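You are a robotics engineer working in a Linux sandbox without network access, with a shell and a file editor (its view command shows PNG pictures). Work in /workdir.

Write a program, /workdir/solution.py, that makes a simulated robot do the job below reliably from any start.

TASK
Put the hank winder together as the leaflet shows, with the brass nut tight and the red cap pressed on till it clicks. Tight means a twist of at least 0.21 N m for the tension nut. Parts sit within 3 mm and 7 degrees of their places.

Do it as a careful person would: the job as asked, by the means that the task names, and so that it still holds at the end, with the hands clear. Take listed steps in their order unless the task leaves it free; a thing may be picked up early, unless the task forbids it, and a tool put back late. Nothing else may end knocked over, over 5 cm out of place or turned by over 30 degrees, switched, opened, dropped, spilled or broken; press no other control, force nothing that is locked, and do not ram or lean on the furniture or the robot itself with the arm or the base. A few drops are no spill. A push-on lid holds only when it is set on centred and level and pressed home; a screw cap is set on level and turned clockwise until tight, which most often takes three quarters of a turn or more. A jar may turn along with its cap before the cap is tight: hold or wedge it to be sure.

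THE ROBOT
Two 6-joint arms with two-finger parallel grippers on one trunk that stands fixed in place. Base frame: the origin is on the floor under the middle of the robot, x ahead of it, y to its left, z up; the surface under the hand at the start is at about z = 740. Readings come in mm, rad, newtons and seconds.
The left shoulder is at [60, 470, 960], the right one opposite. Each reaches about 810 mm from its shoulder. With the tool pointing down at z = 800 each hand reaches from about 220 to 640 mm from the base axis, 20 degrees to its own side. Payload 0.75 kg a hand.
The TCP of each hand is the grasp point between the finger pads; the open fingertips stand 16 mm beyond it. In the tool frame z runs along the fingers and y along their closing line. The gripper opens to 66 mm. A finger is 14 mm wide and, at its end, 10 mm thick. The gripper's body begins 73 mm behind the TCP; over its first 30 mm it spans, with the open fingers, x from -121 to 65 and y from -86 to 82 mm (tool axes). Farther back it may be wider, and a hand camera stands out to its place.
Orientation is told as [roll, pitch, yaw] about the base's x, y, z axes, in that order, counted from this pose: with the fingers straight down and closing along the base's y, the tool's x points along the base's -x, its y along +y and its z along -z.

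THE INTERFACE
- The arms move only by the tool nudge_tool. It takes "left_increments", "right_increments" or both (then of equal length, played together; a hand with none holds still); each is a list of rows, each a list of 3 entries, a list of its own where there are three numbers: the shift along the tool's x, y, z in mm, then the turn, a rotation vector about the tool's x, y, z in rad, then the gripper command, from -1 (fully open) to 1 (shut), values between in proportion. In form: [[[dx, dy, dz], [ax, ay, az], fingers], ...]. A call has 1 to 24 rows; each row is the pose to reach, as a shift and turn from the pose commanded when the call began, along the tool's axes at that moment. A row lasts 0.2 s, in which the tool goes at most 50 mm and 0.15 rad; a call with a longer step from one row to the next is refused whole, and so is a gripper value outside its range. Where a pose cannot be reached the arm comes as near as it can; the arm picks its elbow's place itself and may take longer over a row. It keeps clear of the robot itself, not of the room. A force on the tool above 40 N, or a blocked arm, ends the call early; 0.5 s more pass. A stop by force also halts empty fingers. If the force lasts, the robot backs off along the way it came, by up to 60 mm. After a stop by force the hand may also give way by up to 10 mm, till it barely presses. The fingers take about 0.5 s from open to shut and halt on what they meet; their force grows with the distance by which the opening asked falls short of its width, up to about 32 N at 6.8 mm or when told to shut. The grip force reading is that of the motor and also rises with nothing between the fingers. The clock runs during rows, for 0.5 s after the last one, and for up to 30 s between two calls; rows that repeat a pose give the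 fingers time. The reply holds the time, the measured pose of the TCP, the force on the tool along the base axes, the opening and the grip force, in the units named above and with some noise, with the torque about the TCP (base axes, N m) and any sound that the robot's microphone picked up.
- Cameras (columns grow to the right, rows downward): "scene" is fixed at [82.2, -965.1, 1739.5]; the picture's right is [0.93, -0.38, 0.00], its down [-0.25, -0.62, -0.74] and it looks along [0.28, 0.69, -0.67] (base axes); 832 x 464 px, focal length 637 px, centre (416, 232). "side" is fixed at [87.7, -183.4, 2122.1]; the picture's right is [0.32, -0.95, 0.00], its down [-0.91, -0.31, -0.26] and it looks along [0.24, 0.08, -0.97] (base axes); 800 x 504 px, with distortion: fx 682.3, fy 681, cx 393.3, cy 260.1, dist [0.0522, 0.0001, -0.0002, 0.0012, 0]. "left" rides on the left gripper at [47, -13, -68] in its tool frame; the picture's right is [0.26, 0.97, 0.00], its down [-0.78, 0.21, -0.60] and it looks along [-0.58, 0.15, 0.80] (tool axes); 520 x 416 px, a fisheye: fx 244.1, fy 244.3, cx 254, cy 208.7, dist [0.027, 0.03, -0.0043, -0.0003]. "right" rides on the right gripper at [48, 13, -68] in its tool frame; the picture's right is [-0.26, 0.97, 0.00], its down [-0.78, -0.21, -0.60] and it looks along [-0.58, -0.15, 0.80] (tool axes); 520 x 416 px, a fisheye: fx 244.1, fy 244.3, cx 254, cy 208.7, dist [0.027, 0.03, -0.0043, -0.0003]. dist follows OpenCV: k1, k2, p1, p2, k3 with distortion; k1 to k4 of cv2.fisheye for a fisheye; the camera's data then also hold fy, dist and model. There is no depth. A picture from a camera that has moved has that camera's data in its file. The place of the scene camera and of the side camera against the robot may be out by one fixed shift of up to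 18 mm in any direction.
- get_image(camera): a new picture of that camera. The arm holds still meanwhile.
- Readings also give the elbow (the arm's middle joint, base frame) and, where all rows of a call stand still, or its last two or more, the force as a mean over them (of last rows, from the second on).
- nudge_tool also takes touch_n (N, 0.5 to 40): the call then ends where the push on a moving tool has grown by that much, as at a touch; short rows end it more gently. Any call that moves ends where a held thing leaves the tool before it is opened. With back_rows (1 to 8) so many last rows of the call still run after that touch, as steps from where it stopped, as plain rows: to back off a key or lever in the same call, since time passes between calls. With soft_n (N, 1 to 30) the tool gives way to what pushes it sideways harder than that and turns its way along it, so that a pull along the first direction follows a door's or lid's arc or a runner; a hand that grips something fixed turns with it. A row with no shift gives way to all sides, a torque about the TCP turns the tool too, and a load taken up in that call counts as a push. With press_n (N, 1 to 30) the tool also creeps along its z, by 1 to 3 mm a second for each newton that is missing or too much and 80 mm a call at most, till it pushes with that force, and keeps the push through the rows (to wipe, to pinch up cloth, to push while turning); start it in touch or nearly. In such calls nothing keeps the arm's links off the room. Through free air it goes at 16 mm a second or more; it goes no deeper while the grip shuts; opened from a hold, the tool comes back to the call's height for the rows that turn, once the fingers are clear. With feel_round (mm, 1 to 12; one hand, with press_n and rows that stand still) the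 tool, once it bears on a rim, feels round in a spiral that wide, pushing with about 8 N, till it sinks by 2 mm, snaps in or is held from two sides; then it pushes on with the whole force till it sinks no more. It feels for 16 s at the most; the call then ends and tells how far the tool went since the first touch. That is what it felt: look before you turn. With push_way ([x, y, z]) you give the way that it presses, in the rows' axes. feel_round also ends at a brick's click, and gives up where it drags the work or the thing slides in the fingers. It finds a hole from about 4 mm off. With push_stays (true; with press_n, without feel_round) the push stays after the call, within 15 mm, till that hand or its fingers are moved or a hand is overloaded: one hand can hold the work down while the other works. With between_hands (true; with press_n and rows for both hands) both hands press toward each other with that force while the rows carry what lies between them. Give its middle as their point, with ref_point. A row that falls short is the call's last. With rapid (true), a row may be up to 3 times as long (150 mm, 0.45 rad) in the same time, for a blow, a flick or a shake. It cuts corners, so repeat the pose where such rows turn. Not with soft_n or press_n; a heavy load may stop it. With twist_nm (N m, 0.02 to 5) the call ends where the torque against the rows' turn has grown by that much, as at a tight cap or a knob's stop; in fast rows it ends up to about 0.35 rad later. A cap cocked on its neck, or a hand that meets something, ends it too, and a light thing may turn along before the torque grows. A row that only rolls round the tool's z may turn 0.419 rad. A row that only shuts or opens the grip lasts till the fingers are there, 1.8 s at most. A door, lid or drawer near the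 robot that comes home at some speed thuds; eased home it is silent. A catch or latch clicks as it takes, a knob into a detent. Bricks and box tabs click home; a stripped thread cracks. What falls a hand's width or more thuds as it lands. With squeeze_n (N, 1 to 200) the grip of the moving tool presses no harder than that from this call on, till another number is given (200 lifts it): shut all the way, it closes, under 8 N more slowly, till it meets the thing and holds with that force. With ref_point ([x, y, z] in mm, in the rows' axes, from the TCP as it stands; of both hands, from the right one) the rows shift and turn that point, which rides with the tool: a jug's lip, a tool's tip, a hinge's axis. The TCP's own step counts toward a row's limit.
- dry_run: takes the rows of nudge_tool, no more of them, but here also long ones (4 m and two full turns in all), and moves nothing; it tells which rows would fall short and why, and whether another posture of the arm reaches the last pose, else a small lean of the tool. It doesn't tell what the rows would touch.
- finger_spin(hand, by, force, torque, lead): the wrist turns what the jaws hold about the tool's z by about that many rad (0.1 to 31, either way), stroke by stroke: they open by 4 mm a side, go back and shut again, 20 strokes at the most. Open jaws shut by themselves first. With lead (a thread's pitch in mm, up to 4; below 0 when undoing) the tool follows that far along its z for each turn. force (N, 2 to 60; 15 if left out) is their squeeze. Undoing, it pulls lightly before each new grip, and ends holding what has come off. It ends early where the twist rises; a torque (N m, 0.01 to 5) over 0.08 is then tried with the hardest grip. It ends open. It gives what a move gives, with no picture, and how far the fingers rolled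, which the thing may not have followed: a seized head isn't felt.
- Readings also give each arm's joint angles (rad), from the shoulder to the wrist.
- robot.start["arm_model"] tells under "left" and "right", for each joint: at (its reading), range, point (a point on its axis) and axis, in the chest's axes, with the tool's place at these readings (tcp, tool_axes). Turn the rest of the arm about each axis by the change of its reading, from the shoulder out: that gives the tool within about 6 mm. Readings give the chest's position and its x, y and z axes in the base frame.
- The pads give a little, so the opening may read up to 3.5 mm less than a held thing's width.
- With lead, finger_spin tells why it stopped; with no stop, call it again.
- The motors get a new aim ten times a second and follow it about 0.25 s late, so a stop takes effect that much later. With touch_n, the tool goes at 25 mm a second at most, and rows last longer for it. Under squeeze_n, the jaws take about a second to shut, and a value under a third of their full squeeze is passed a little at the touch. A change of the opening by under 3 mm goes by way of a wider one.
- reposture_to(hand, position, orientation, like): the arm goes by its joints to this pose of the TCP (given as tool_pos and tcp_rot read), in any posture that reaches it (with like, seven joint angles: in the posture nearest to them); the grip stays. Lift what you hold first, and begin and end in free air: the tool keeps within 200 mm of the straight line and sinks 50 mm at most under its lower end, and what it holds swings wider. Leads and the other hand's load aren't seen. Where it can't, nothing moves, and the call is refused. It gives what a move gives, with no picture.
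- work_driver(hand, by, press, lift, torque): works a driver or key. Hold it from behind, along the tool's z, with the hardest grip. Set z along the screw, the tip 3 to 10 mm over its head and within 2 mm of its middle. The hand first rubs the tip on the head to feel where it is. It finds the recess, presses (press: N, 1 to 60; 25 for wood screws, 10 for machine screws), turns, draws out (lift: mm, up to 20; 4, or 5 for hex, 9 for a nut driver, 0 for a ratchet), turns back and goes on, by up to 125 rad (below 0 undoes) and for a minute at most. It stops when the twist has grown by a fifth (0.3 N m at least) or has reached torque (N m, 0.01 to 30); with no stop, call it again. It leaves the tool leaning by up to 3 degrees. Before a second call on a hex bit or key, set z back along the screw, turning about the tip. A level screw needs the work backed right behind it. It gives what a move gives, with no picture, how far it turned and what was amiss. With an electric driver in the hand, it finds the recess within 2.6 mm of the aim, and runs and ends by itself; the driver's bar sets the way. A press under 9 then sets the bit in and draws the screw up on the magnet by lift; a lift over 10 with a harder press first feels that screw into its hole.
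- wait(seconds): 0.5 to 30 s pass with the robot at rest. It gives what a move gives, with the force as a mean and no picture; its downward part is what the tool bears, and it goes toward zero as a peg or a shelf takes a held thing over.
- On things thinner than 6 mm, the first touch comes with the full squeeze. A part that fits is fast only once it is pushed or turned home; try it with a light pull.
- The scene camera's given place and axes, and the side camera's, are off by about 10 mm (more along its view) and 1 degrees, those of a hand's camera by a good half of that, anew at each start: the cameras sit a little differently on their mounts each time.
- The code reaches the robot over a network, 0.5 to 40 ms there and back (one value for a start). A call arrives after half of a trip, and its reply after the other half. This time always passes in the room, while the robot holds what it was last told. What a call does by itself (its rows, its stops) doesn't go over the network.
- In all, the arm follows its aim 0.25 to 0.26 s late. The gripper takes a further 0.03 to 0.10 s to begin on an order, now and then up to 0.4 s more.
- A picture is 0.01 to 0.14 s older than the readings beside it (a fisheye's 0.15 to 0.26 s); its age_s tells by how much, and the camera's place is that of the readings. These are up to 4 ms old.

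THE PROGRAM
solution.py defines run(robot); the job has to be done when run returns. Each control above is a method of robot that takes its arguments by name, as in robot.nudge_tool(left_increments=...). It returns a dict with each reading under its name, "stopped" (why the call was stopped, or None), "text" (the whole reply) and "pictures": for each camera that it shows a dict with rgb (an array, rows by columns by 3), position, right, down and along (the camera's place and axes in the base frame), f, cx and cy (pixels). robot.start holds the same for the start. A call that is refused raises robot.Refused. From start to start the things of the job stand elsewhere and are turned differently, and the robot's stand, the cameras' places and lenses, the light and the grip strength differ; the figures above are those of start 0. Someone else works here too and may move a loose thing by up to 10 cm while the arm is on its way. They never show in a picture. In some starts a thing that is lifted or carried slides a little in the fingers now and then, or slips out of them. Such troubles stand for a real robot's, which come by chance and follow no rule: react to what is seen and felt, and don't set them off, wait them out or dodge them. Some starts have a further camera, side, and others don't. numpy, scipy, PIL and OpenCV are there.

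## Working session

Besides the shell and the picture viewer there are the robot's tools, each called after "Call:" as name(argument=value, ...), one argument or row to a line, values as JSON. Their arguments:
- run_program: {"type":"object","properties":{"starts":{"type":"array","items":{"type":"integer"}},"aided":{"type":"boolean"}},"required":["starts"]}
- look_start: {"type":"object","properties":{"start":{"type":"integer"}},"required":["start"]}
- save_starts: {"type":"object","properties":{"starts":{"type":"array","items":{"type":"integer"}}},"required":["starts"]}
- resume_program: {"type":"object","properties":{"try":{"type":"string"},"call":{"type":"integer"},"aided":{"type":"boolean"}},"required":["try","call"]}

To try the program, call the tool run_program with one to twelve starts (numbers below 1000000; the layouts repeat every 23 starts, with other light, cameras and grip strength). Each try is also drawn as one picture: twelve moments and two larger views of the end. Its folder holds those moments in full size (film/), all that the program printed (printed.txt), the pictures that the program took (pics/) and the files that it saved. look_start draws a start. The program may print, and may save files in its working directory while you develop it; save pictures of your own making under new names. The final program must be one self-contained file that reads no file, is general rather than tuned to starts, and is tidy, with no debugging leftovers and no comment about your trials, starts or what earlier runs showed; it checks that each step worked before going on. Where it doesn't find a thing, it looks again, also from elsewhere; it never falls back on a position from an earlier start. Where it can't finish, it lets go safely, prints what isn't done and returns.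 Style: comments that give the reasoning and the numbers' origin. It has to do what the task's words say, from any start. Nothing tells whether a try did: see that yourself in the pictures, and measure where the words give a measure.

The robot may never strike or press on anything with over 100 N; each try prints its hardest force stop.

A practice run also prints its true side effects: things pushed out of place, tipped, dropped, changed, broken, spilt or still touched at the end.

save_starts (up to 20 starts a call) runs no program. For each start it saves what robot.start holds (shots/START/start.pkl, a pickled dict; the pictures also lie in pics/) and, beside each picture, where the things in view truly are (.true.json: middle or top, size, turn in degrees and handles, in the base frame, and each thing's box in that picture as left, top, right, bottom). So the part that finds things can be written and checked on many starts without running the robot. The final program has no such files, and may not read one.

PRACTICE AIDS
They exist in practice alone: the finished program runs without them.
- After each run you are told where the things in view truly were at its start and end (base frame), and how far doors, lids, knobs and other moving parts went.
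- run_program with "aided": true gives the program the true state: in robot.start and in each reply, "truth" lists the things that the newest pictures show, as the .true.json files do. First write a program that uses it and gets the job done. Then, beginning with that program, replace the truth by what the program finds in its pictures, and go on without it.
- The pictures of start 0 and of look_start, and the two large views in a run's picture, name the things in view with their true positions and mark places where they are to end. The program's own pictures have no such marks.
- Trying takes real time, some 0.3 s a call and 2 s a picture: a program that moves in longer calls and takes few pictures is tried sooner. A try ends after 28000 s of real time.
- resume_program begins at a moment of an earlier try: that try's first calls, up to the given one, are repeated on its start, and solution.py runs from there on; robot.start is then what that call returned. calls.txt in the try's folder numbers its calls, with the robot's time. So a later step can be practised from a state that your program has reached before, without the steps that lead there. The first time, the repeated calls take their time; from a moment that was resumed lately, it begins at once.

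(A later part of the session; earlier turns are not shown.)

```bash
cd /workdir; cat src/h_task.py
```

```text
# ------------------------------------------------------------------------------------------------ taking and leaving

class Handler(Worker):
    """Picks loose parts up and sets them down."""

    nut_tight = False

    def seat_of(self, part):
        """Each part rests on the one before it; the pegs go into the winding arm wherever that points."""
        shape, base, arm = part.shape, self.room.base, self.part(ARM)
        if shape is PEG:
            x = PEG_HOLE if part is self.part(PEG) else -PEG_HOLE
            T = arm.pose if arm.fitted else self.seat_of(arm).pose
            return Seat(T @ at((x, 0, ARM.height - PIN_LENGTH)) @ spins(PEG), PIN_LENGTH)
        tip, stack = next((tip, stack) for tip, stack in STACKS if shape in stack)
        z = BASE_TOP + sum(below.height for below in stack[:stack.index(shape)])
        z += NUT_THREAD if shape is NUT and not self.nut_tight else 0
        return Seat(base @ pose((shape is ARM) * 90 * DEG * Z, (tip[0], tip[1], z)) @ spins(shape), tip[2] - z)

    def part(self, shape):
        return next(part for part in self.room.parts if part.shape is shape)

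    def planner(self, part):
        return Planner(self.room, self.hands, part, self.seat_of(part))

    def in_the_way(self, part):
        """The loose part that keeps the gripper from this one: others are thought away, nearest first, till it can."""
        shoulder = min(SHOULDER.values(), key=lambda place: norm(place - part.middle))
        behind = part.middle + 70 * unit((shoulder - part.middle) * (1, 1, 0))
        others = sorted(self.room.loose(besides=part), key=lambda other: norm(other.middle - behind))
        poses = [other.pose for other in others]
        try:
            for other in others[:4]:
                other.pose = None
                if self.planner(part).plan():
                    return other, behind
        finally:
            for other, T in zip(others, poses):
                other.pose = T
        spot, part.last_seen, part.pose = part.middle, part.middle, None
        raise Trouble(f"no way to take hold of it at {spot.round()}")

    def above(self, part, tool, height):
        """The tool pose drawn back until the fingertips are height over the top of the part."""
        top = apply(part.pose, part.shape.solid)[:, 2].max()
        return at(max(top + height - apply(tool, TIPS)[2], height) * way_out(tool)) @ tool

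    def approach(self, part, away_from=None):
        """Bring a hand above the part and look; give the move that takes it from where it is seen to be."""
        move = self.planner(part).plan(None, away_from)
        for _ in range(3):
            if move is None:
                break
            hand, before = move.hand, part.pose
            self.travel(hand, self.above(part, move.tool, 24))
            self.notice(self.look(hand), part)
            # The tool follows the part's middle and tilt, but not the meaningless spin of a round one.
            shift = aligned(part.shape, part.pose, before) @ inv(before)
            move.tool = shift @ move.tool
            cost = Space(self.room, part).costs(hand, move.tool[None], move.grasp.opening, picking=True)
            if norm(turn_of(shift)) < 8 * DEG and cost < np.inf:
                break
            move = self.planner(part).plan(hand, away_from)
        return move

    def notice(self, view, part):
        """Check in a picture that the part, and those round it, are still where they were."""
        moved = [other for other in self.room.loose(besides=part) if self.room.gone(other, view)]
        if not self.confirm(part, view):
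            moved.append(part)
        if moved:
            for other in moved:
                other.last_seen, other.pose = other.middle, None
            self.search(moved, moved[-1].last_seen)
            raise Trouble("not where it was: " + ", ".join(other.shape.name for other in moved))

    def straddle(self, part, move):
        """Bring the open fingers down on either side of the part."""
        hand, out = move.hand, way_out(move.tool)
        ready, close = self.above(part, move.tool, 8), at(7 * out) @ move.tool
        if norm(hand.miss(ready, BITE)[:2]) > 12 or angle(hand.tool[:3, 1], ready[:3, 1]) > 10 * DEG:
            self.travel(hand, self.above(part, move.tool, 24))
        hand.opening = move.grasp.opening
        hand.go(ready)
        hand.settle(ready, BITE, 1.5)
        if hand.lower(close, BITE, 15, out) < 4:
            hand.steer(at(-2.5 * out) @ close, BITE, True)
        if 1.8 < hand.lower(move.tool, BITE, 3, out) < hand.slack + 3:
            hand.steer(at(-2 * out) @ move.tool, BITE, True, pressing=True)
        miss = hand.miss(move.tool, BITE)
        if miss[2] > 4 or norm(miss[:2]) > 4:
            hand.go(self.above(part, hand.tool, 24))
            raise Trouble("the fingers are held up")

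    def take(self, part, move):
        hand, shape = move.hand, part.shape
        self.straddle(part, move)
        hand.grip(0, squeeze_n=200)
        self.calibration.loosen(BOARD, 0.7)
        # The opening reads about 1 mm less than the width held.
        if not move.grasp.width - 4 < hand.width < (2 * shape.radius if shape.round else move.grasp.width) + 2:
            width = hand.width
            hand.grip(min(max(move.grasp.opening, width + 10), OPEN))
            hand.go(self.above(part, hand.tool, 24))
            part.last_seen, part.pose = part.middle, None
            raise Trouble(f"the fingers closed to {width} mm, not to its {move.grasp.width} mm")
        hand.load, part.pose = Load(part, move.grasp, move.tool), None
        hand.go(at(30 * Z) @ hand.tool, 7)  # straight up, out of any cup or holder

    def measure(self, load, view):
        """A part's pose in the fingers, or None. They centre it and line it up, but it may slide or tilt between them."""
        for shifts, tilts in (((0, 4, -4), (0, 12, -12, 28, -28)), ((0, 7, -7, 14), range(-90, 91, 15))):
            guesses = np.array([at(BITE + (x, 0, z)) @ about(Y, tilt * DEG) @ at(-BITE) @ load.pose
                                for x, z, tilt in grid(shifts[:3], shifts, tilts)])
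            fit = Fit(load.part.shape, [view], view.tool @ guesses, (4, 3, 2, 1.2, 0.8), (6, 0.5, 6, 0.015, 0.3, 0.015), view.tool)
            if fit.good and fit.quality > 0.38:
                break
        return aligned(load.part.shape, inv(view.tool) @ fit.pose, load.pose) if fit.good else None

    def hover(self, hand, seat):
        """Carry the load to above its seat and measure it there. Gives the pose in which it is to be let go."""
        load = hand.load
        for attempt in range(4):
            tools = at(3 * Z) @ seat.poses @ load.tool
            costs = Space(self.room, load.part).costs(hand, tools, load.opening, seat.depth + 20, near=True)
            if costs.min() == np.inf:
                raise Trouble("as it lies in the fingers, it cannot be put there")
            before, choice = load.pose, costs.argmin()
            self.travel(hand, at((seat.depth + 20) * Z) @ tools[choice])
            view = self.look_at_base(hand, 0.7) if seat.final else self.look(hand)
            seen = self.measure(load, view)
            load.pose = before if seen is None else seen
            if seat.final:
                if BASE not in view.edges and attempt == 0:
                    self.find_plates()
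                    seen = None
                elif load.part.shape is PEG:
                    self.follow_arm([view])
                seat = self.seat_of(load.part)
            if seen is not None and norm(turn_of(seen @ inv(before))) < 5 * DEG:
                break
        return seat.poses[choice]

    def follow_arm(self, views):
        """The fitted winding arm is free to turn on its spindle."""
        arm = self.part(ARM)
        guesses = self.seat_of(arm).pose @ about(Z, np.arange(-30, 31, 5) * DEG)
        fit = Fit(ARM, views, np.concatenate([[arm.pose], guesses]), (4, 3, 2, 1.2, 0.8), (0.3, 0.3, 0.1, 0.001, 0.001, 0.2))
        if fit.good:
            arm.pose = fit.pose

    def let_go(self, hand):
        """Open, and draw back until the part can be seen whole."""
        load, hand.load = hand.load, None
        load.part.pose, load.part.views = hand.tool @ load.pose, []
        hand.grip(load.opening)
        hand.go(self.above(load.part, hand.tool, 24), 9)
        hand.grip(OPEN)

    def set_down(self, hand, seat):
        load = hand.load
        tool = self.hover(hand, seat) @ load.tool
        hand.go(at(8 * Z) @ tool)
        if hand.lower(at(-9 * Z) @ tool, BITE, 2.5) > 9 + 7:
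            hand.go(at(30 * Z) @ hand.tool)
            raise Trouble("something lies on the spot where it was to be set down")
        self.let_go(hand)
        self.notice(self.look(hand), load.part)

    def put_aside(self, hand):
        """After trouble: set down what the hand still holds, on a free spot or else where it came from."""
        avoid = None
        for last in (False, False, True):
            load = hand.load
            if not hand.holding:
                break
            try:
                move = Move() if last else self.planner(load.part).relay([Move(0, hand, load)], Move(), avoid)
                avoid = move.seat and place_of(move.seat.pose)
                self.set_down(hand, move.seat or Seat(load.origin[None]))
            except Trouble as trouble:
                print(f"Setting the {load.part.shape.name} aside: {trouble}.")
        if hand.holding:
            bottom = apply(hand.tool @ hand.load.pose, hand.load.part.shape.solid)[:, 2].min()
            hand.lower(at((TABLE - bottom) * Z) @ hand.tool, BITE, 4)
            self.let_go(hand)
        if hand.load:  # it has slipped out, somewhere near here
            hand.load.part.last_seen, hand.load = np.r_[place_of(hand.tool)[:2], BOARD_TOP], None
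            hand.grip(OPEN)


# ------------------------------------------------------------------------------------------------ the job

# A part goes on if it is within about 1.5 mm. Where it does not, these offsets are tried, with a picture before each ring.
TAPS = [np.vstack([0 * X, radius * spokes(count, 0.3 * count)]) for radius, count in ((1.4, 6), (2.8, 9), (4.2, 13))]
STROKE = 2.7  # how far the wrist rolls to either side
NUT_TWIST = 0.21  # N m, as the task asks


class Assembler(Handler):
    def seated(self, part, T):
        """Whether a measured pose is the seat's, as far as a picture tells. A part on its spindle cannot be off sideways,
        and one that has missed it or hangs on its tip is 5 mm or more too high."""
        seat = self.seat_of(part).pose
        error = inv(seat) @ aligned(part.shape, T, seat)
        return norm(error[:2, 3]) < 5.5 and -6 < error[2, 3] < 5 and angle(axis_of(error), Z) < 12 * DEG

    def held_pose(self, load, view):
        """Where the load is: as it was in the fingers, unless the picture shows it pushed up or tilted by much."""
        guesses = [load.pose @ at(z * Z) for z in (0, 9, 18)]
        guesses += [at(BITE) @ about(Y, tilt * DEG) @ at(-BITE) @ load.pose for tilt in (25, -25, 50, -50)]
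        fit = Fit(load.part.shape, [view], view.tool @ guesses, (2, 1.5, 1.2), (1, 0.5, 1, 0.015, 0.05, 0.015), view.tool)
        return fit.pose if fit.good else view.tool @ load.pose

    def enter(self, hand, tool, depth, offsets):
        """Tap until the part sinks over its spindle or into its hole. Gives the tool pose that then has it seated."""
        mouth, probe = place_of(hand.load.pose), min(depth + 2, 9)
        for offset in offsets:
            entry = at(offset + depth * Z) @ tool
            if hand.miss(entry, mouth)[2] < 10:
                hand.go(at(15 * Z) @ entry)
            hand.settle(at(6 * Z) @ entry, mouth, 0.35)
            # The heights are good to about 2 mm, and a chamfer takes up 1 mm more.
            if hand.lower(at(-probe * Z) @ entry, mouth, 2.5) < probe - min(depth - 2.2, 6):
                return at(hand.miss(entry, mouth) * (1, 1, 0) + offset) @ tool
        return None

    def insert(self, hand):
        """Bring the load to its seat, and see that it is there and has not just slid or tilted in the fingers."""
        load, doubted = hand.load, False
        for offsets in TAPS:
            seat = self.seat_of(load.part)
            target = self.hover(hand, seat)
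            tool = self.enter(hand, target @ load.tool, seat.depth, offsets)
            if tool is not None:
                mouth = place_of(load.pose)
                if seat.depth > 25 and hand.lower(at(7 * Z) @ tool, mouth, 12) < 7:
                    hand.steer(at(4 * Z) @ tool, mouth, True)
                hand.lower(tool, mouth, 3)
                if load.part.shape is CAP:
                    self.press(hand, tool, mouth)
                    if self.cap_holds:
                        return
                # Seated, it is partly hidden and easily misjudged: if it feels right a second time, that counts.
                if doubted or self.seated(load.part, self.held_pose(load, self.look_at_base(hand, 1.5))):
                    return
                doubted = True
            hand.go(at(15 * Z) @ hand.tool, 5)
            self.calibration.loosen(BASE, 2)
        raise Trouble("it does not go on")

    @property
    def cap_holds(self):
        """It snaps as it goes home, and pops if it comes off again."""
        return [sound for sound in self.sounds if sound in ("snap", "click", "pop")][-1:] in (["snap"], ["click"])

    def press(self, hand, tool, point):
        """Push harder and harder until the cap is heard; that takes about 10 N, and 14 mm make up to 30 N."""
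        for depth in np.arange(2, 15, 2):
            if self.cap_holds or not hand.steer(at(-depth * Z) @ tool, point, True, pressing=True):
                break
        hand.play([hand.q] * 2, pressing=True)

    def press_with_fingertips(self, cap):
        hand = self.right
        tools = self.seat_of(cap).poses @ at(CAP.height * Z) @ POINTING_DOWN @ at(-TIPS)
        tool = tools[Space(self.room, cap).costs(hand, tools, 0).argmin()]
        self.travel(hand, at(30 * Z) @ tool)
        hand.grip(0, squeeze_n=10)
        hand.settle(at(8 * Z) @ tool, TIPS, 1)
        hand.lower(tool, TIPS, 3)
        self.press(hand, tool, TIPS)
        hand.go(at(30 * Z) @ tool)
        hand.grip(OPEN)

    def screw_down(self, nut):
        """Turn the nut clockwise stroke by stroke; it runs freely for some six turns of 1.25 mm."""
        hand, (_, _, width, _, _) = self.right, HOLDS[NUT][0]
        # At this height the pads lie on the nut's rim all the way down.
        tools = self.seat_of(nut).poses @ at((21 - NUT_THREAD) * Z) @ POINTING_DOWN
        tool = tools[abs(hand.joints_for(tools)[:, 5] + STROKE - 0.2).argmin()]
        self.travel(hand, self.above(nut, tool, 24))
        self.look_at_base(hand, 0.7)
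        tool[:2, 3] = place_of(self.seat_of(nut).pose)[:2]
        hand.opening = width + 14
        hand.settle(tool, 11 * Z, 0.7)
        twists = [0.05]  # at the strokes' ends; the wrist's own friction reads as about that much
        for _ in range(16):
            hand.roll(-STROKE - hand.q[5], 0.4)
            hand.settle(frame(hand.tool[:3, 0], -Z, place_of(tool)), 11 * Z, 0.7)
            hand.grip(0, squeeze_n=9)
            if abs(hand.width - width) > 4:
                break
            # Under this light grip the pads slip at about 0.15 N m, so the stop on twist may not come.
            stiff = twists[-1] > 0.17 or not hand.roll(2 * STROKE, 0.35, twist_nm=0.15)
            if stiff and self.tighten(hand, np.clip(np.median(twists), 0, 0.1)):
                self.nut_tight = True
                break
            twists.append(self.twist(hand))
            hand.grip(width + 14)
        hand.grip(width + 14)
        hand.go(self.above(nut, hand.tool, 24), 9)
        hand.grip(OPEN)
        if not self.seen_seated(nut, [self.look_at_base(hand, 2.5)]) and self.nut_tight:
            raise Trouble("the nut has jammed before it is down on the cone")

    def twist(self, hand):
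        """The clockwise twist that the hand gives, with the wrist's own friction in it."""
        return hand.reading[hand.side + "_torque"][2]

    def tighten(self, hand, friction):
        """Go on in small steps with the full grip. True once the twist is well over what is asked.

        One reading is off by up to 0.1 N m, so several are averaged.
        """
        hand.grip(0, squeeze_n=200)
        twists = []
        while len(twists) < 40 and hand.q[5] < JOINT_MAX[5]:
            hand.roll(0.02, 0.03)
            twists.append(self.twist(hand) - friction)
            if len(twists) >= 4 and np.mean(twists[-4:]) > 1.45 * NUT_TWIST:
                return True
            if len(twists) >= 10 and np.mean(twists[-6:]) < 0.3 * NUT_TWIST:
                return False
        return len(twists) >= 10 and np.mean(twists[-10:]) > 1.15 * NUT_TWIST

    def seen_seated(self, part, views):
        """Whether the part is seen in its seat. Before it says no, it looks from two more sides."""
        shape, views = part.shape, list(views)
        for more in (True, True, False):
            seat = self.seat_of(part).pose
            fit = Fit(shape, views, at(np.outer((0, 7, 14), Z)) @ seat, (4, 3, 2, 1.2), (2, 2, 3, 0.1, 0.1, 0.2))
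            if fit.good and self.seated(part, fit.pose):
                return True
            if more:
                views += filter(None, [self.look_at(apply(seat, shape.middle), 90, views)])
        return False

    def fit_on(self, hand):
        part = hand.load.part
        self.insert(hand)
        self.let_go(hand)
        view = self.look_at_base(hand, 2)
        if not self.seen_seated(part, [view]):
            part.last_seen, part.pose = part.middle, None
            raise Trouble("it is not seen in its place")
        part.pose, part.fitted = self.seat_of(part).pose, True
        if part.shape is ARM:
            self.follow_arm([view])

    def install(self, part):
        """Find the part, take it, if need be by way of a free spot, and put it on; after trouble, begin again."""
        for _ in range(12):
            try:
                if part.pose is None:
                    self.search([part], part.last_seen)
                if part.pose is None:
                    raise Trouble("it is not to be found")
                if self.seated(part, part.pose):
                    part.pose, part.fitted = self.seat_of(part).pose, True
                    return
                moving, move = part, self.approach(part)
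                if move is None:
                    moving, spot = self.in_the_way(part)
                    move = self.approach(moving, spot)
                if move is None:
                    raise Trouble(f"the {moving.shape.name} is in its way")
                self.take(moving, move)
                if not move.seat.final:
                    self.set_down(move.hand, move.seat)
                    continue
                self.fit_on(move.hand)
                return
            except Trouble as trouble:
                print(f"The {part.shape.name}: {trouble}.")
                for hand in self.hands:
                    self.put_aside(hand)
        raise Trouble(f"the {part.shape.name} could not be put on")

    def straighten(self, arm):
        """Shut the fingers on the winding arm where it should be, between cap and peg; that turns it into line."""
        planner = self.planner(arm)
        moves = planner.picks(self.seat_of(arm).pose, [[Grasp(ARM, (x, 9, 28, 0, 0), lean * DEG) for lean in (0, 15, -15)]
                                                       for x in (40, -40)])
        if moves:
            move = moves[0]
            move.grasp.opening = OPEN
            self.travel(move.hand, at(75 * Z) @ move.tool)
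            self.straddle(arm, move)
            move.hand.settle(move.tool, BITE, 0.3)
            move.hand.grip(0, squeeze_n=12)
            move.hand.grip(OPEN)
            move.hand.go(at(75 * Z) @ move.tool)

    def inspect(self):
        """Look at the whole winder from two sides and put right what has shifted. False if it has to look again."""
        arm, views = self.part(ARM), []
        self.calibration.loosen(BASE, 2)
        for _ in range(2):
            views += filter(None, [self.look_at(apply(self.room.base, np.array([0, -10, 800.0])), 130, views)])
        self.room.map_fixtures()
        self.follow_arm(views)
        # The nut and the cap keep the parts under them in place.
        missing = [part for part in self.room.parts if part.shape in (GUIDE, CAP, PEG) and not self.seen_seated(part, views)]
        for part in missing:
            part.last_seen, part.pose, part.fitted = part.middle, None, False
        if missing or not self.cap_holds:
            return False
        # The pegs are 65 mm out, so 1.7 degrees put them 2 mm off their places.
        if angle(arm.pose[:3, 0], self.seat_of(arm).pose[:3, 0]) > 1.7 * DEG:
            self.straighten(arm)
            return False
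        return True

    def assemble(self):
        self.survey()
        for _ in range(4):
            for part in self.room.parts:
                if not part.fitted:
                    self.install(part)
                for _ in range(3):
                    if part.shape is NUT and not self.nut_tight:
                        self.screw_down(part)
                    if part.shape is CAP and not self.cap_holds:
                        self.press_with_fingertips(part)
                if part.shape is NUT and not self.nut_tight or part.shape is CAP and not self.cap_holds:
                    raise Trouble(f"the {part.shape.name} does not come fast")
            if self.inspect():
                return
        raise Trouble("the last check of the winder keeps failing")


def run(robot):
    job = Assembler(robot)
    try:
        job.assemble()
        print("The winder is put together.")
    except Trouble as trouble:
        missing = [part.shape.name for part in job.room.parts if not part.fitted]
        print(f"Not done: {trouble}. Not on the winder: {', '.join(missing) or 'nothing'}.")
    for hand in job.hands:
        try:
            job.rest(hand)
        except Trouble as trouble:
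            print(f"The {hand.side} hand is not back at rest: {trouble}.")
```

```bash
cd /workdir; cat src/d_hand.py src/g_worker.py
```

```text
# ------------------------------------------------------------------------------------------------ the hands

def friction_band(q):
    """Middle and half width of the range of (command - angle) in which each joint sticks.

    Measured by driving the joints to and fro. The shoulder's grows with the arm's weight, so with its reach.
    """
    lever = 306 * np.sin(q[1] + 0.196) + FOREARM * np.sin(q[1] + q[2])
    middle = np.array([0, 0.5 - 0.0022 * lever, -0.35, 0, -0.15, 0])
    half = np.array([0.14, 0.62 + 0.001 * lever, 0.45, 0.05, 0.18, 0.13])
    return middle * DEG, half * DEG


class Load:
    """A part in the fingers, and its pose in tool axes. It stands in for the grasp as that has turned out."""

    def __init__(self, part, grasp, tool):
        self.part, self.opening, self.width = part, grasp.opening, grasp.width
        self.origin, self.pose = tool @ inv(grasp.tool), inv(grasp.tool)

    @property
    def tool(self):
        return inv(self.pose)


class Hand:
    """One arm. Its joints are springs with dry friction; the readings tell exactly where they have got to."""

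    def __init__(self, robot, side, calibration, sounds):
        self.robot, self.side, self.calibration, self.sounds = robot, side, calibration, sounds
        self.slots = slice(0, 15) if side == "left" else slice(15, 30)
        self.casts = []
        self.note(robot.start)
        self.lead = friction_band(self.q)[0]  # how far each joint's command is believed to be ahead of its angle
        self.ways = np.zeros(6)  # which way each joint went when that was last known
        self.friction = np.ones(6)  # this arm's bands against the usual ones; learnt as it goes
        self.opening = OPEN
        self.load = None

    def note(self, reading):
        self.reading = reading
        self.q = inverse(self.side, read_pose(reading, self.side))
        self.width = reading[self.side + "_width"]
        self.listen(reading)

    def listen(self, reply):
        self.sounds += " ".join(re.findall(r"heard:(.*)", reply.get("text", ""))).replace(",", " ").split()

    def tool_at(self, q):
        error = self.calibration.state[self.slots]
        return at(error[6:9]) @ forward(self.side, q + error[:6])

    def joints_for(self, T):
        error = self.calibration.state[self.slots]
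        return inverse(self.side, at(-error[6:9]) @ T, JOINT_MIN[2] - 0.06) - error[:6]

    @property
    def tool(self):
        return self.tool_at(self.q)

    @property
    def holding(self):
        return self.load is not None and self.width > self.load.width - 6

    @property
    def slack(self):
        """A resting shoulder sticks till its command has gone on by up to 0.4 degrees: so many mm at the tool."""
        return 0.45 * DEG * max(norm((place_of(self.tool) - SHOULDER[self.side])[:2]), 400)

    def band(self, q):
        middle, half = friction_band(q)
        return middle, half * self.friction

    def send(self, steps, **options):
        """One call, from poses relative to the last command. False if it was stopped."""
        rows = [[place_of(step).tolist(), turn_of(step).tolist(), 1 - 2 * self.opening / OPEN] for step in steps]
        try:
            self.note(self.robot.nudge_tool(**{self.side + "_increments": rows}, **options))
        except self.robot.Refused as refusal:
            raise Trouble(f"a move was refused ({refusal})") from None
        if self.reading["stopped"]:  # the command is then the measured pose
            self.lead, self.ways = np.zeros((2, 6))
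        return not self.reading["stopped"]

    def commands(self, path):
        """Commands for the rows of path, and the way that each joint goes last. Each leads by its friction."""
        middle, half = self.band(self.q)
        angles, ways, commands = self.q, 0, [self.q + self.lead]
        wanted = self.q + np.clip(self.lead, middle - half, middle + half)
        for q in path:
            middle, half = self.band(q)
            moves = abs(q - angles) > 0.025 * DEG
            ways = np.where(moves, np.sign(q - angles), ways)
            wanted = np.where(moves, q + middle + ways * half, wanted)
            angles = np.where(moves, q, angles)
            # Where a joint turns back its command leaps, and a row may take only 50 mm and 0.15 rad.
            step = inv(forward(self.side, commands[-1])) @ forward(self.side, wanted)
            excess = max(1, norm(place_of(step)) / 45, norm(turn_of(step)) / 0.135)
            commands.append(commands[-1] + (wanted - commands[-1]) / excess)
        return np.array(commands), ways

    def learn(self, before, ways):
        """After a move through free air: a joint that has turned back shows how wide its band is."""
        middle, half = self.band(self.q)
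        if norm(self.q - before) < 0.15:
            excess = ways * (self.lead - middle) / half - 1
            learnt = self.friction * (1 + (ways * self.ways < 0) * np.clip(0.25 * excess, -0.15, 0.15))
            self.friction = np.clip(learnt, 0.5, 1.8)
            middle, half = self.band(self.q)
        # A joint that has moved trails at the band's edge; one that has not is somewhere within the band.
        moved = (ways != 0) & (abs(self.q - before) > 0.06 * DEG)
        self.lead = np.where(moved, middle + ways * half, np.clip(self.lead, middle - half, middle + half))
        self.ways = np.where(moved, ways, self.ways)

    def play(self, path, pressing=False, **options):
        """Take the joints through the rows of path. False if something has stopped them.

        pressing: the tool may be held up. It then pushes with 1 to 2 N for each mm that it falls short, and the
        next call takes that push off again.
        """
        path, stops = list(path), 0
        while path:
            before, rows, path = self.q, path[:24], path[24:]
            commands, ways = self.commands(rows)
            poses = forward(self.side, commands)
            arrived = self.send(inv(poses[0]) @ poses[1:], **options)
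            if arrived:
                self.lead = commands[-1] - self.q
                if not pressing:
                    self.learn(before, ways)
            if self.load and not self.holding:
                raise Trouble("it is not between the fingers")
            if not arrived:
                stops += 1
                if self.q[2] > STRETCHED or stops > 2:
                    return False
                path = rows[norm(np.array(rows) - self.q).argmin():] + rows[-1:] + path
        return True

    def line(self, goal, pace, start=None):
        """Joint rows that take the wrist straight to a tool pose, gently at both ends; pace is in mm a row."""
        q = np.array([self.q if start is None else self.joints_for(start), self.joints_for(goal)])
        ends = self.tool_at(q)
        wrists = place_of(ends) - WRIST_TO_TCP * axis_of(ends)
        length = max(norm(wrists[1] - wrists[0]) + WRIST_TO_TCP * angle(*axis_of(ends)), 280 * abs(q[1] - q[0])[3:].sum())
        count = int(length / pace) + 3
        speeds = np.minimum(np.minimum(np.arange(count) + 1, count - np.arange(count)), 3)
        shares = (np.cumsum(speeds) / speeds.sum())[:, None]
        poses = self.tool_at(q[0] + shares * (q[1] - q[0]))
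        poses[:, :3, 3] = wrists[0] + shares * (wrists[1] - wrists[0]) + WRIST_TO_TCP * axis_of(poses)
        return self.joints_for(poses)

    def go(self, goal, pace=8.0, **options):
        path = self.line(goal, pace)
        return self.play([*path, path[-1]], **options)

    def miss(self, goal, point):
        """How far a point that rides with the tool is from where it would be with the tool at goal."""
        return apply(self.tool, point) - apply(goal, point)

    def steer(self, goal, point, sink, **options):
        """A small move that puts point where goal has it; sideways only, unless it is to sink.

        Turning back, the shoulder and the elbow miss by some mm. So the elbow rests and the shoulder only ever sinks,
        while the waist and the wrist, which have little friction, make up the rest with a lean of under a degree.
        """
        def error(q):
            T = self.tool_at(q)
            return np.r_[(apply(goal, point) - apply(T, point)) * (1, 1, sink), 25 * turn_of(goal @ inv(T))]

        q, joints = self.q, np.eye(6)[[0, 1, 3, 4, 5] if sink else [0, 3, 4, 5]]
        for _ in range(2):
            slopes = np.array([error(q) - error(q + 1e-3 * joint) for joint in joints]) / 1e-3
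            q = q + np.linalg.solve(slopes @ slopes.T + 50 * np.eye(len(joints)), slopes @ error(q)) @ joints
        return self.play([q] * 2, **options)

    def settle(self, goal, point, tolerance):
        """In free air, from above: correct until point is within tolerance of its goal sideways, and not above it."""
        for _ in range(6):
            miss = self.miss(goal, point)
            if norm(miss[:2]) > 4 or miss[2] > 12:
                self.go(at(max(miss[2] - 12, min(miss[2], 4)) * Z) @ goal)
            elif miss[2] > 1.2 or norm(miss[:2]) > tolerance:
                self.steer(goal, point, miss[2] > 1.2)
            else:
                break

    def lower(self, goal, point, step, way=Z):
        """Go down to goal step by step, or until the tool is held up. Gives the height that is left.

        In long steps the elbow joins in, which makes them less exact.
        """
        left = self.miss(goal, point)[2]
        for height in np.linspace(left, 0, max(int(np.ceil(left / step)), 0) + 1)[1:]:
            aim = at(height / way[2] * way) @ goal
            arrived = self.go(aim, 5, pressing=True) if step > 5 else self.steer(aim, point, True, pressing=True)
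            left = self.miss(goal, point)[2]
            if left > height + self.slack + 4 * (step > 5) or not arrived:
                break
        return left

    def roll(self, turn, step, **options):
        """Turn the last joint alone, by step a row; all else keeps its command."""
        command = self.q + self.lead + turn * np.eye(6)[5]
        arrived = self.send(about(Z, np.linspace(0, turn, int(abs(turn) / step) + 2)[1:]), **options)
        if arrived:
            self.lead = command - self.q
        return arrived

    def grip(self, opening, **options):
        self.opening = opening
        self.play([self.q] * 3, **options)

    def look(self):
        reply = self.robot.get_image(camera=self.side)
        self.listen(reply)
        view = View(self, reply["pictures"][self.side])
        view.balance()
        return view
# ------------------------------------------------------------------------------------------------ moving and looking

class Worker:
    """Moves the hands about the room without touching anything, and looks at things."""

    def __init__(self, robot):
        self.calibration, self.sounds = Calibration(), []
        self.hands = [Hand(robot, side, self.calibration, self.sounds) for side in ("right", "left")]
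        self.right, self.left = self.hands
        self.room = Room(self.calibration)
        self.swept = []  # the pictures of the last sweep

    def rest_pose(self, hand):
        """Above the arm's own foot, clear of the table and of the other arm."""
        return at(SHOULDER[hand.side] + (220, 0, 70)) @ POINTING_DOWN

    def rest(self, hand):
        if norm(place_of(hand.tool) - place_of(self.rest_pose(hand))) > 60:
            self.cross(hand, self.rest_pose(hand))

    def travel(self, hand, goal):
        self.rest(self.left if hand is self.right else self.right)
        self.cross(hand, goal)

    def cross(self, hand, goal):
        """Go up as far as needed, across and down to goal."""
        heights = self.room.heights().widened(10)
        points = np.vstack([BODY, gripper_fingers(round(max(hand.opening, hand.width)))])
        if hand.load:
            points = np.vstack([points, apply(hand.load.pose, hand.load.part.shape.solid[::9])])
        pace = 22 if hand.load else 26
        for _ in range(3):
            start = hand.tool
            if norm(place_of(goal - start)[:2]) > 80:  # a tall part may have been moved into the way
                heights = Heights(np.maximum(heights.z, TALLEST))
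            for rise, drop in sorted(grid(*[(0, 15, 30, 50, 75, 100, 140, 200)] * 2), key=sum):
                over, above = at(rise * Z) @ start, at(drop * Z) @ goal
                if heights.gap(np.array([over, above]), points).min() > 10:
                    path = hand.line(above, pace, over)
                    if heights.gap(hand.tool_at(path), points).min() > 10:
                        break
            else:
                raise Trouble("no free way")
            path = [*(hand.line(over, pace) if rise else []), *path, *(hand.line(goal, pace, above) if drop else [])]
            if hand.play(path + path[-1:]):
                return
            hand.go(at(25 * Z) @ hand.tool, 10)
            pace = 14
        raise Trouble("the way is blocked")

    def look(self, hand, calibrating=False):
        view = hand.look()
        self.calibration.add(view, 45 if calibrating else 16)
        if calibrating:
            self.calibration.refine(view)
        return view

    def find_plates(self):
        """Find the base and the board from high up."""
        for x, y in ((400, -120), (400, -250), (340, -30), (480, -200), (420, -400)):
            self.travel(self.right, at((x, y, 1050)) @ POINTING_DOWN)
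            view = self.right.look()
            if self.calibration.find_plates(view):
                self.calibration.add(view, 45)
                if len(view.edges) == 2:
                    self.room.map_fixtures()
                    return view
        raise Trouble("the base and the parts board are not to be seen")

    def look_at_base(self, hand, slid):
        """A picture from just over the base, which may have slid by about so much since the last one."""
        self.calibration.loosen(BASE, slid)
        view = self.look(hand)
        if BASE not in view.edges:
            self.calibration.loosen(BASE, 8)
            self.calibration.add(view, 45)
        self.room.map_fixtures()
        return view

    def look_at(self, spot, distance, earlier=(), hands=None, varied=False):
        """Take a picture of spot with the tool distance from it, from another direction than the earlier ones.

        varied: from wrist angles unlike those of the pictures so far, which is what calibration needs.
        """
        azimuth, lean, roll = grid(np.arange(0, 360, 30), (0, 15, 30, 45), np.arange(0, 360, 30)).T * DEG
        heights = self.room.heights().widened(14)
        for back in (distance, distance + 50, distance + 100):
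            poses = at(spot) @ about(Z, azimuth) @ about(Y, -lean) @ about(Z, roll) @ POINTING_DOWN @ at(-back * Z)
            options = []
            for hand in hands or self.hands:
                q = hand.joints_for(poses)
                eyes = apply(poses, np.array([[48.0, 0, -68]]))[:, 0]
                cost = (0.2 * norm(q - hand.q) + 0.5 * lean + 0.5 * np.maximum(abs(q[:, 3]) - 0.9, 0)
                        + 7 * np.maximum(STRETCHED - q[:, 2], 0))
                for view in earlier:
                    cost += 4 * np.maximum(35 * DEG - angle(eyes - spot, view.eye - spot), 0)
                if varied:
                    used = [view.q for view in self.calibration.views if view.hand is hand] + [hand.q]
                    cost -= np.min([norm((q - other) * (1, 1, 1, 1.5, 1.5, 0.6)) for other in used], 0)
                # Until an arm is calibrated, and the parts are found, the hand keeps well above the tallest part.
                usable = (room_to_limits(q) > 0.05) & (place_of(poses)[:, 2] > (870 if varied else 0))
                options += [(cost[k], hand, poses[k]) for k in np.nonzero(usable)[0]]
            for _, hand, goal in sorted(options, key=lambda option: option[0]):
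                if heights.gap(goal[None], np.vstack([BODY, gripper_fingers(OPEN)]))[0] > 18:
                    if hand.opening < OPEN:
                        hand.grip(OPEN)
                    self.travel(hand, goal)
                    return self.look(hand, varied)
        return None

    def sweep(self, varied=False):
        """Pictures of the whole work area, each hand taking the spots on its side."""
        board, base = self.room.board, self.room.base
        plan = [(self.right, base, ((0, -80), (-60, 60), (70, 100))),
                (self.right, board, ((130, -160), (130, -60), (20, -90), (-130, -140), (-110, -30), (0, 0))),
                (self.left, board, ((-130, 150), (0, 160), (130, 160), (140, 50), (110, -60), (0, -40), (-90, -110),
                                    (-120, 40)))]
        views = [self.look_at(apply(plate, np.array([x, y, BOARD_TOP])), 150, self.swept, [hand], varied)
                 for hand, plate, spots in plan for x, y in spots]
        self.swept = [view for view in views if view]
        return self.swept

    def survey(self):
        """Find the plates from high up, calibrate both arms on them, then find the leaflet and the parts."""
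        view = self.find_plates()
        self.calibration.refine(view)
        self.travel(self.left, at((380, self.room.board[1, 3] + 80, 1040)) @ POINTING_DOWN)
        views = [view, self.look(self.left, True)] + self.sweep(True)
        for view in views:
            view.locate()
        self.room.leaflet = find_leaflet(views)
        self.room.near_edge, self.room.left_edge = find_table(views, place_of(self.room.board))
        self.room.map_fixtures()
        self.room.find(self.room.parts, views)
        missing = [part for part in self.room.parts if part.pose is None]
        if missing:
            self.search(missing)

    def confirm(self, part, view):
        """Sharpen a part's pose with a new picture. False if that picture does not show it there."""
        shape = part.shape
        for old in part.views:
            old.locate()
        views = [view] + [old for old in part.views if angle(old.eye - part.middle, view.eye - part.middle) > 15 * DEG][:3]
        spot = np.r_[part.middle[:2], apply(part.pose, shape.solid)[:, 2].min()]
        fit = self.room.fit(shape, views, np.concatenate([[part.pose], resting_poses(shape, spot)]))
        if not Fit(shape, [view], fit.pose[None], (1.5, 1.2), (0.3, 0.3, 0.3, 0.01, 0.01, 0.01)).good:
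            return False
        part.pose, part.views = fit.pose, views
        return True

    def search(self, parts, spot=None):
        """Look for parts round spot, and then everywhere."""
        views = []
        if spot is not None:
            for distance in (130, 190):
                for _ in range(2):
                    views += filter(None, [self.look_at(spot, distance, views)])
                self.room.find(parts, views)
                parts = [part for part in parts if part.pose is None]
                if not parts:
                    return
        self.room.find(parts, views + self.sweep())
```

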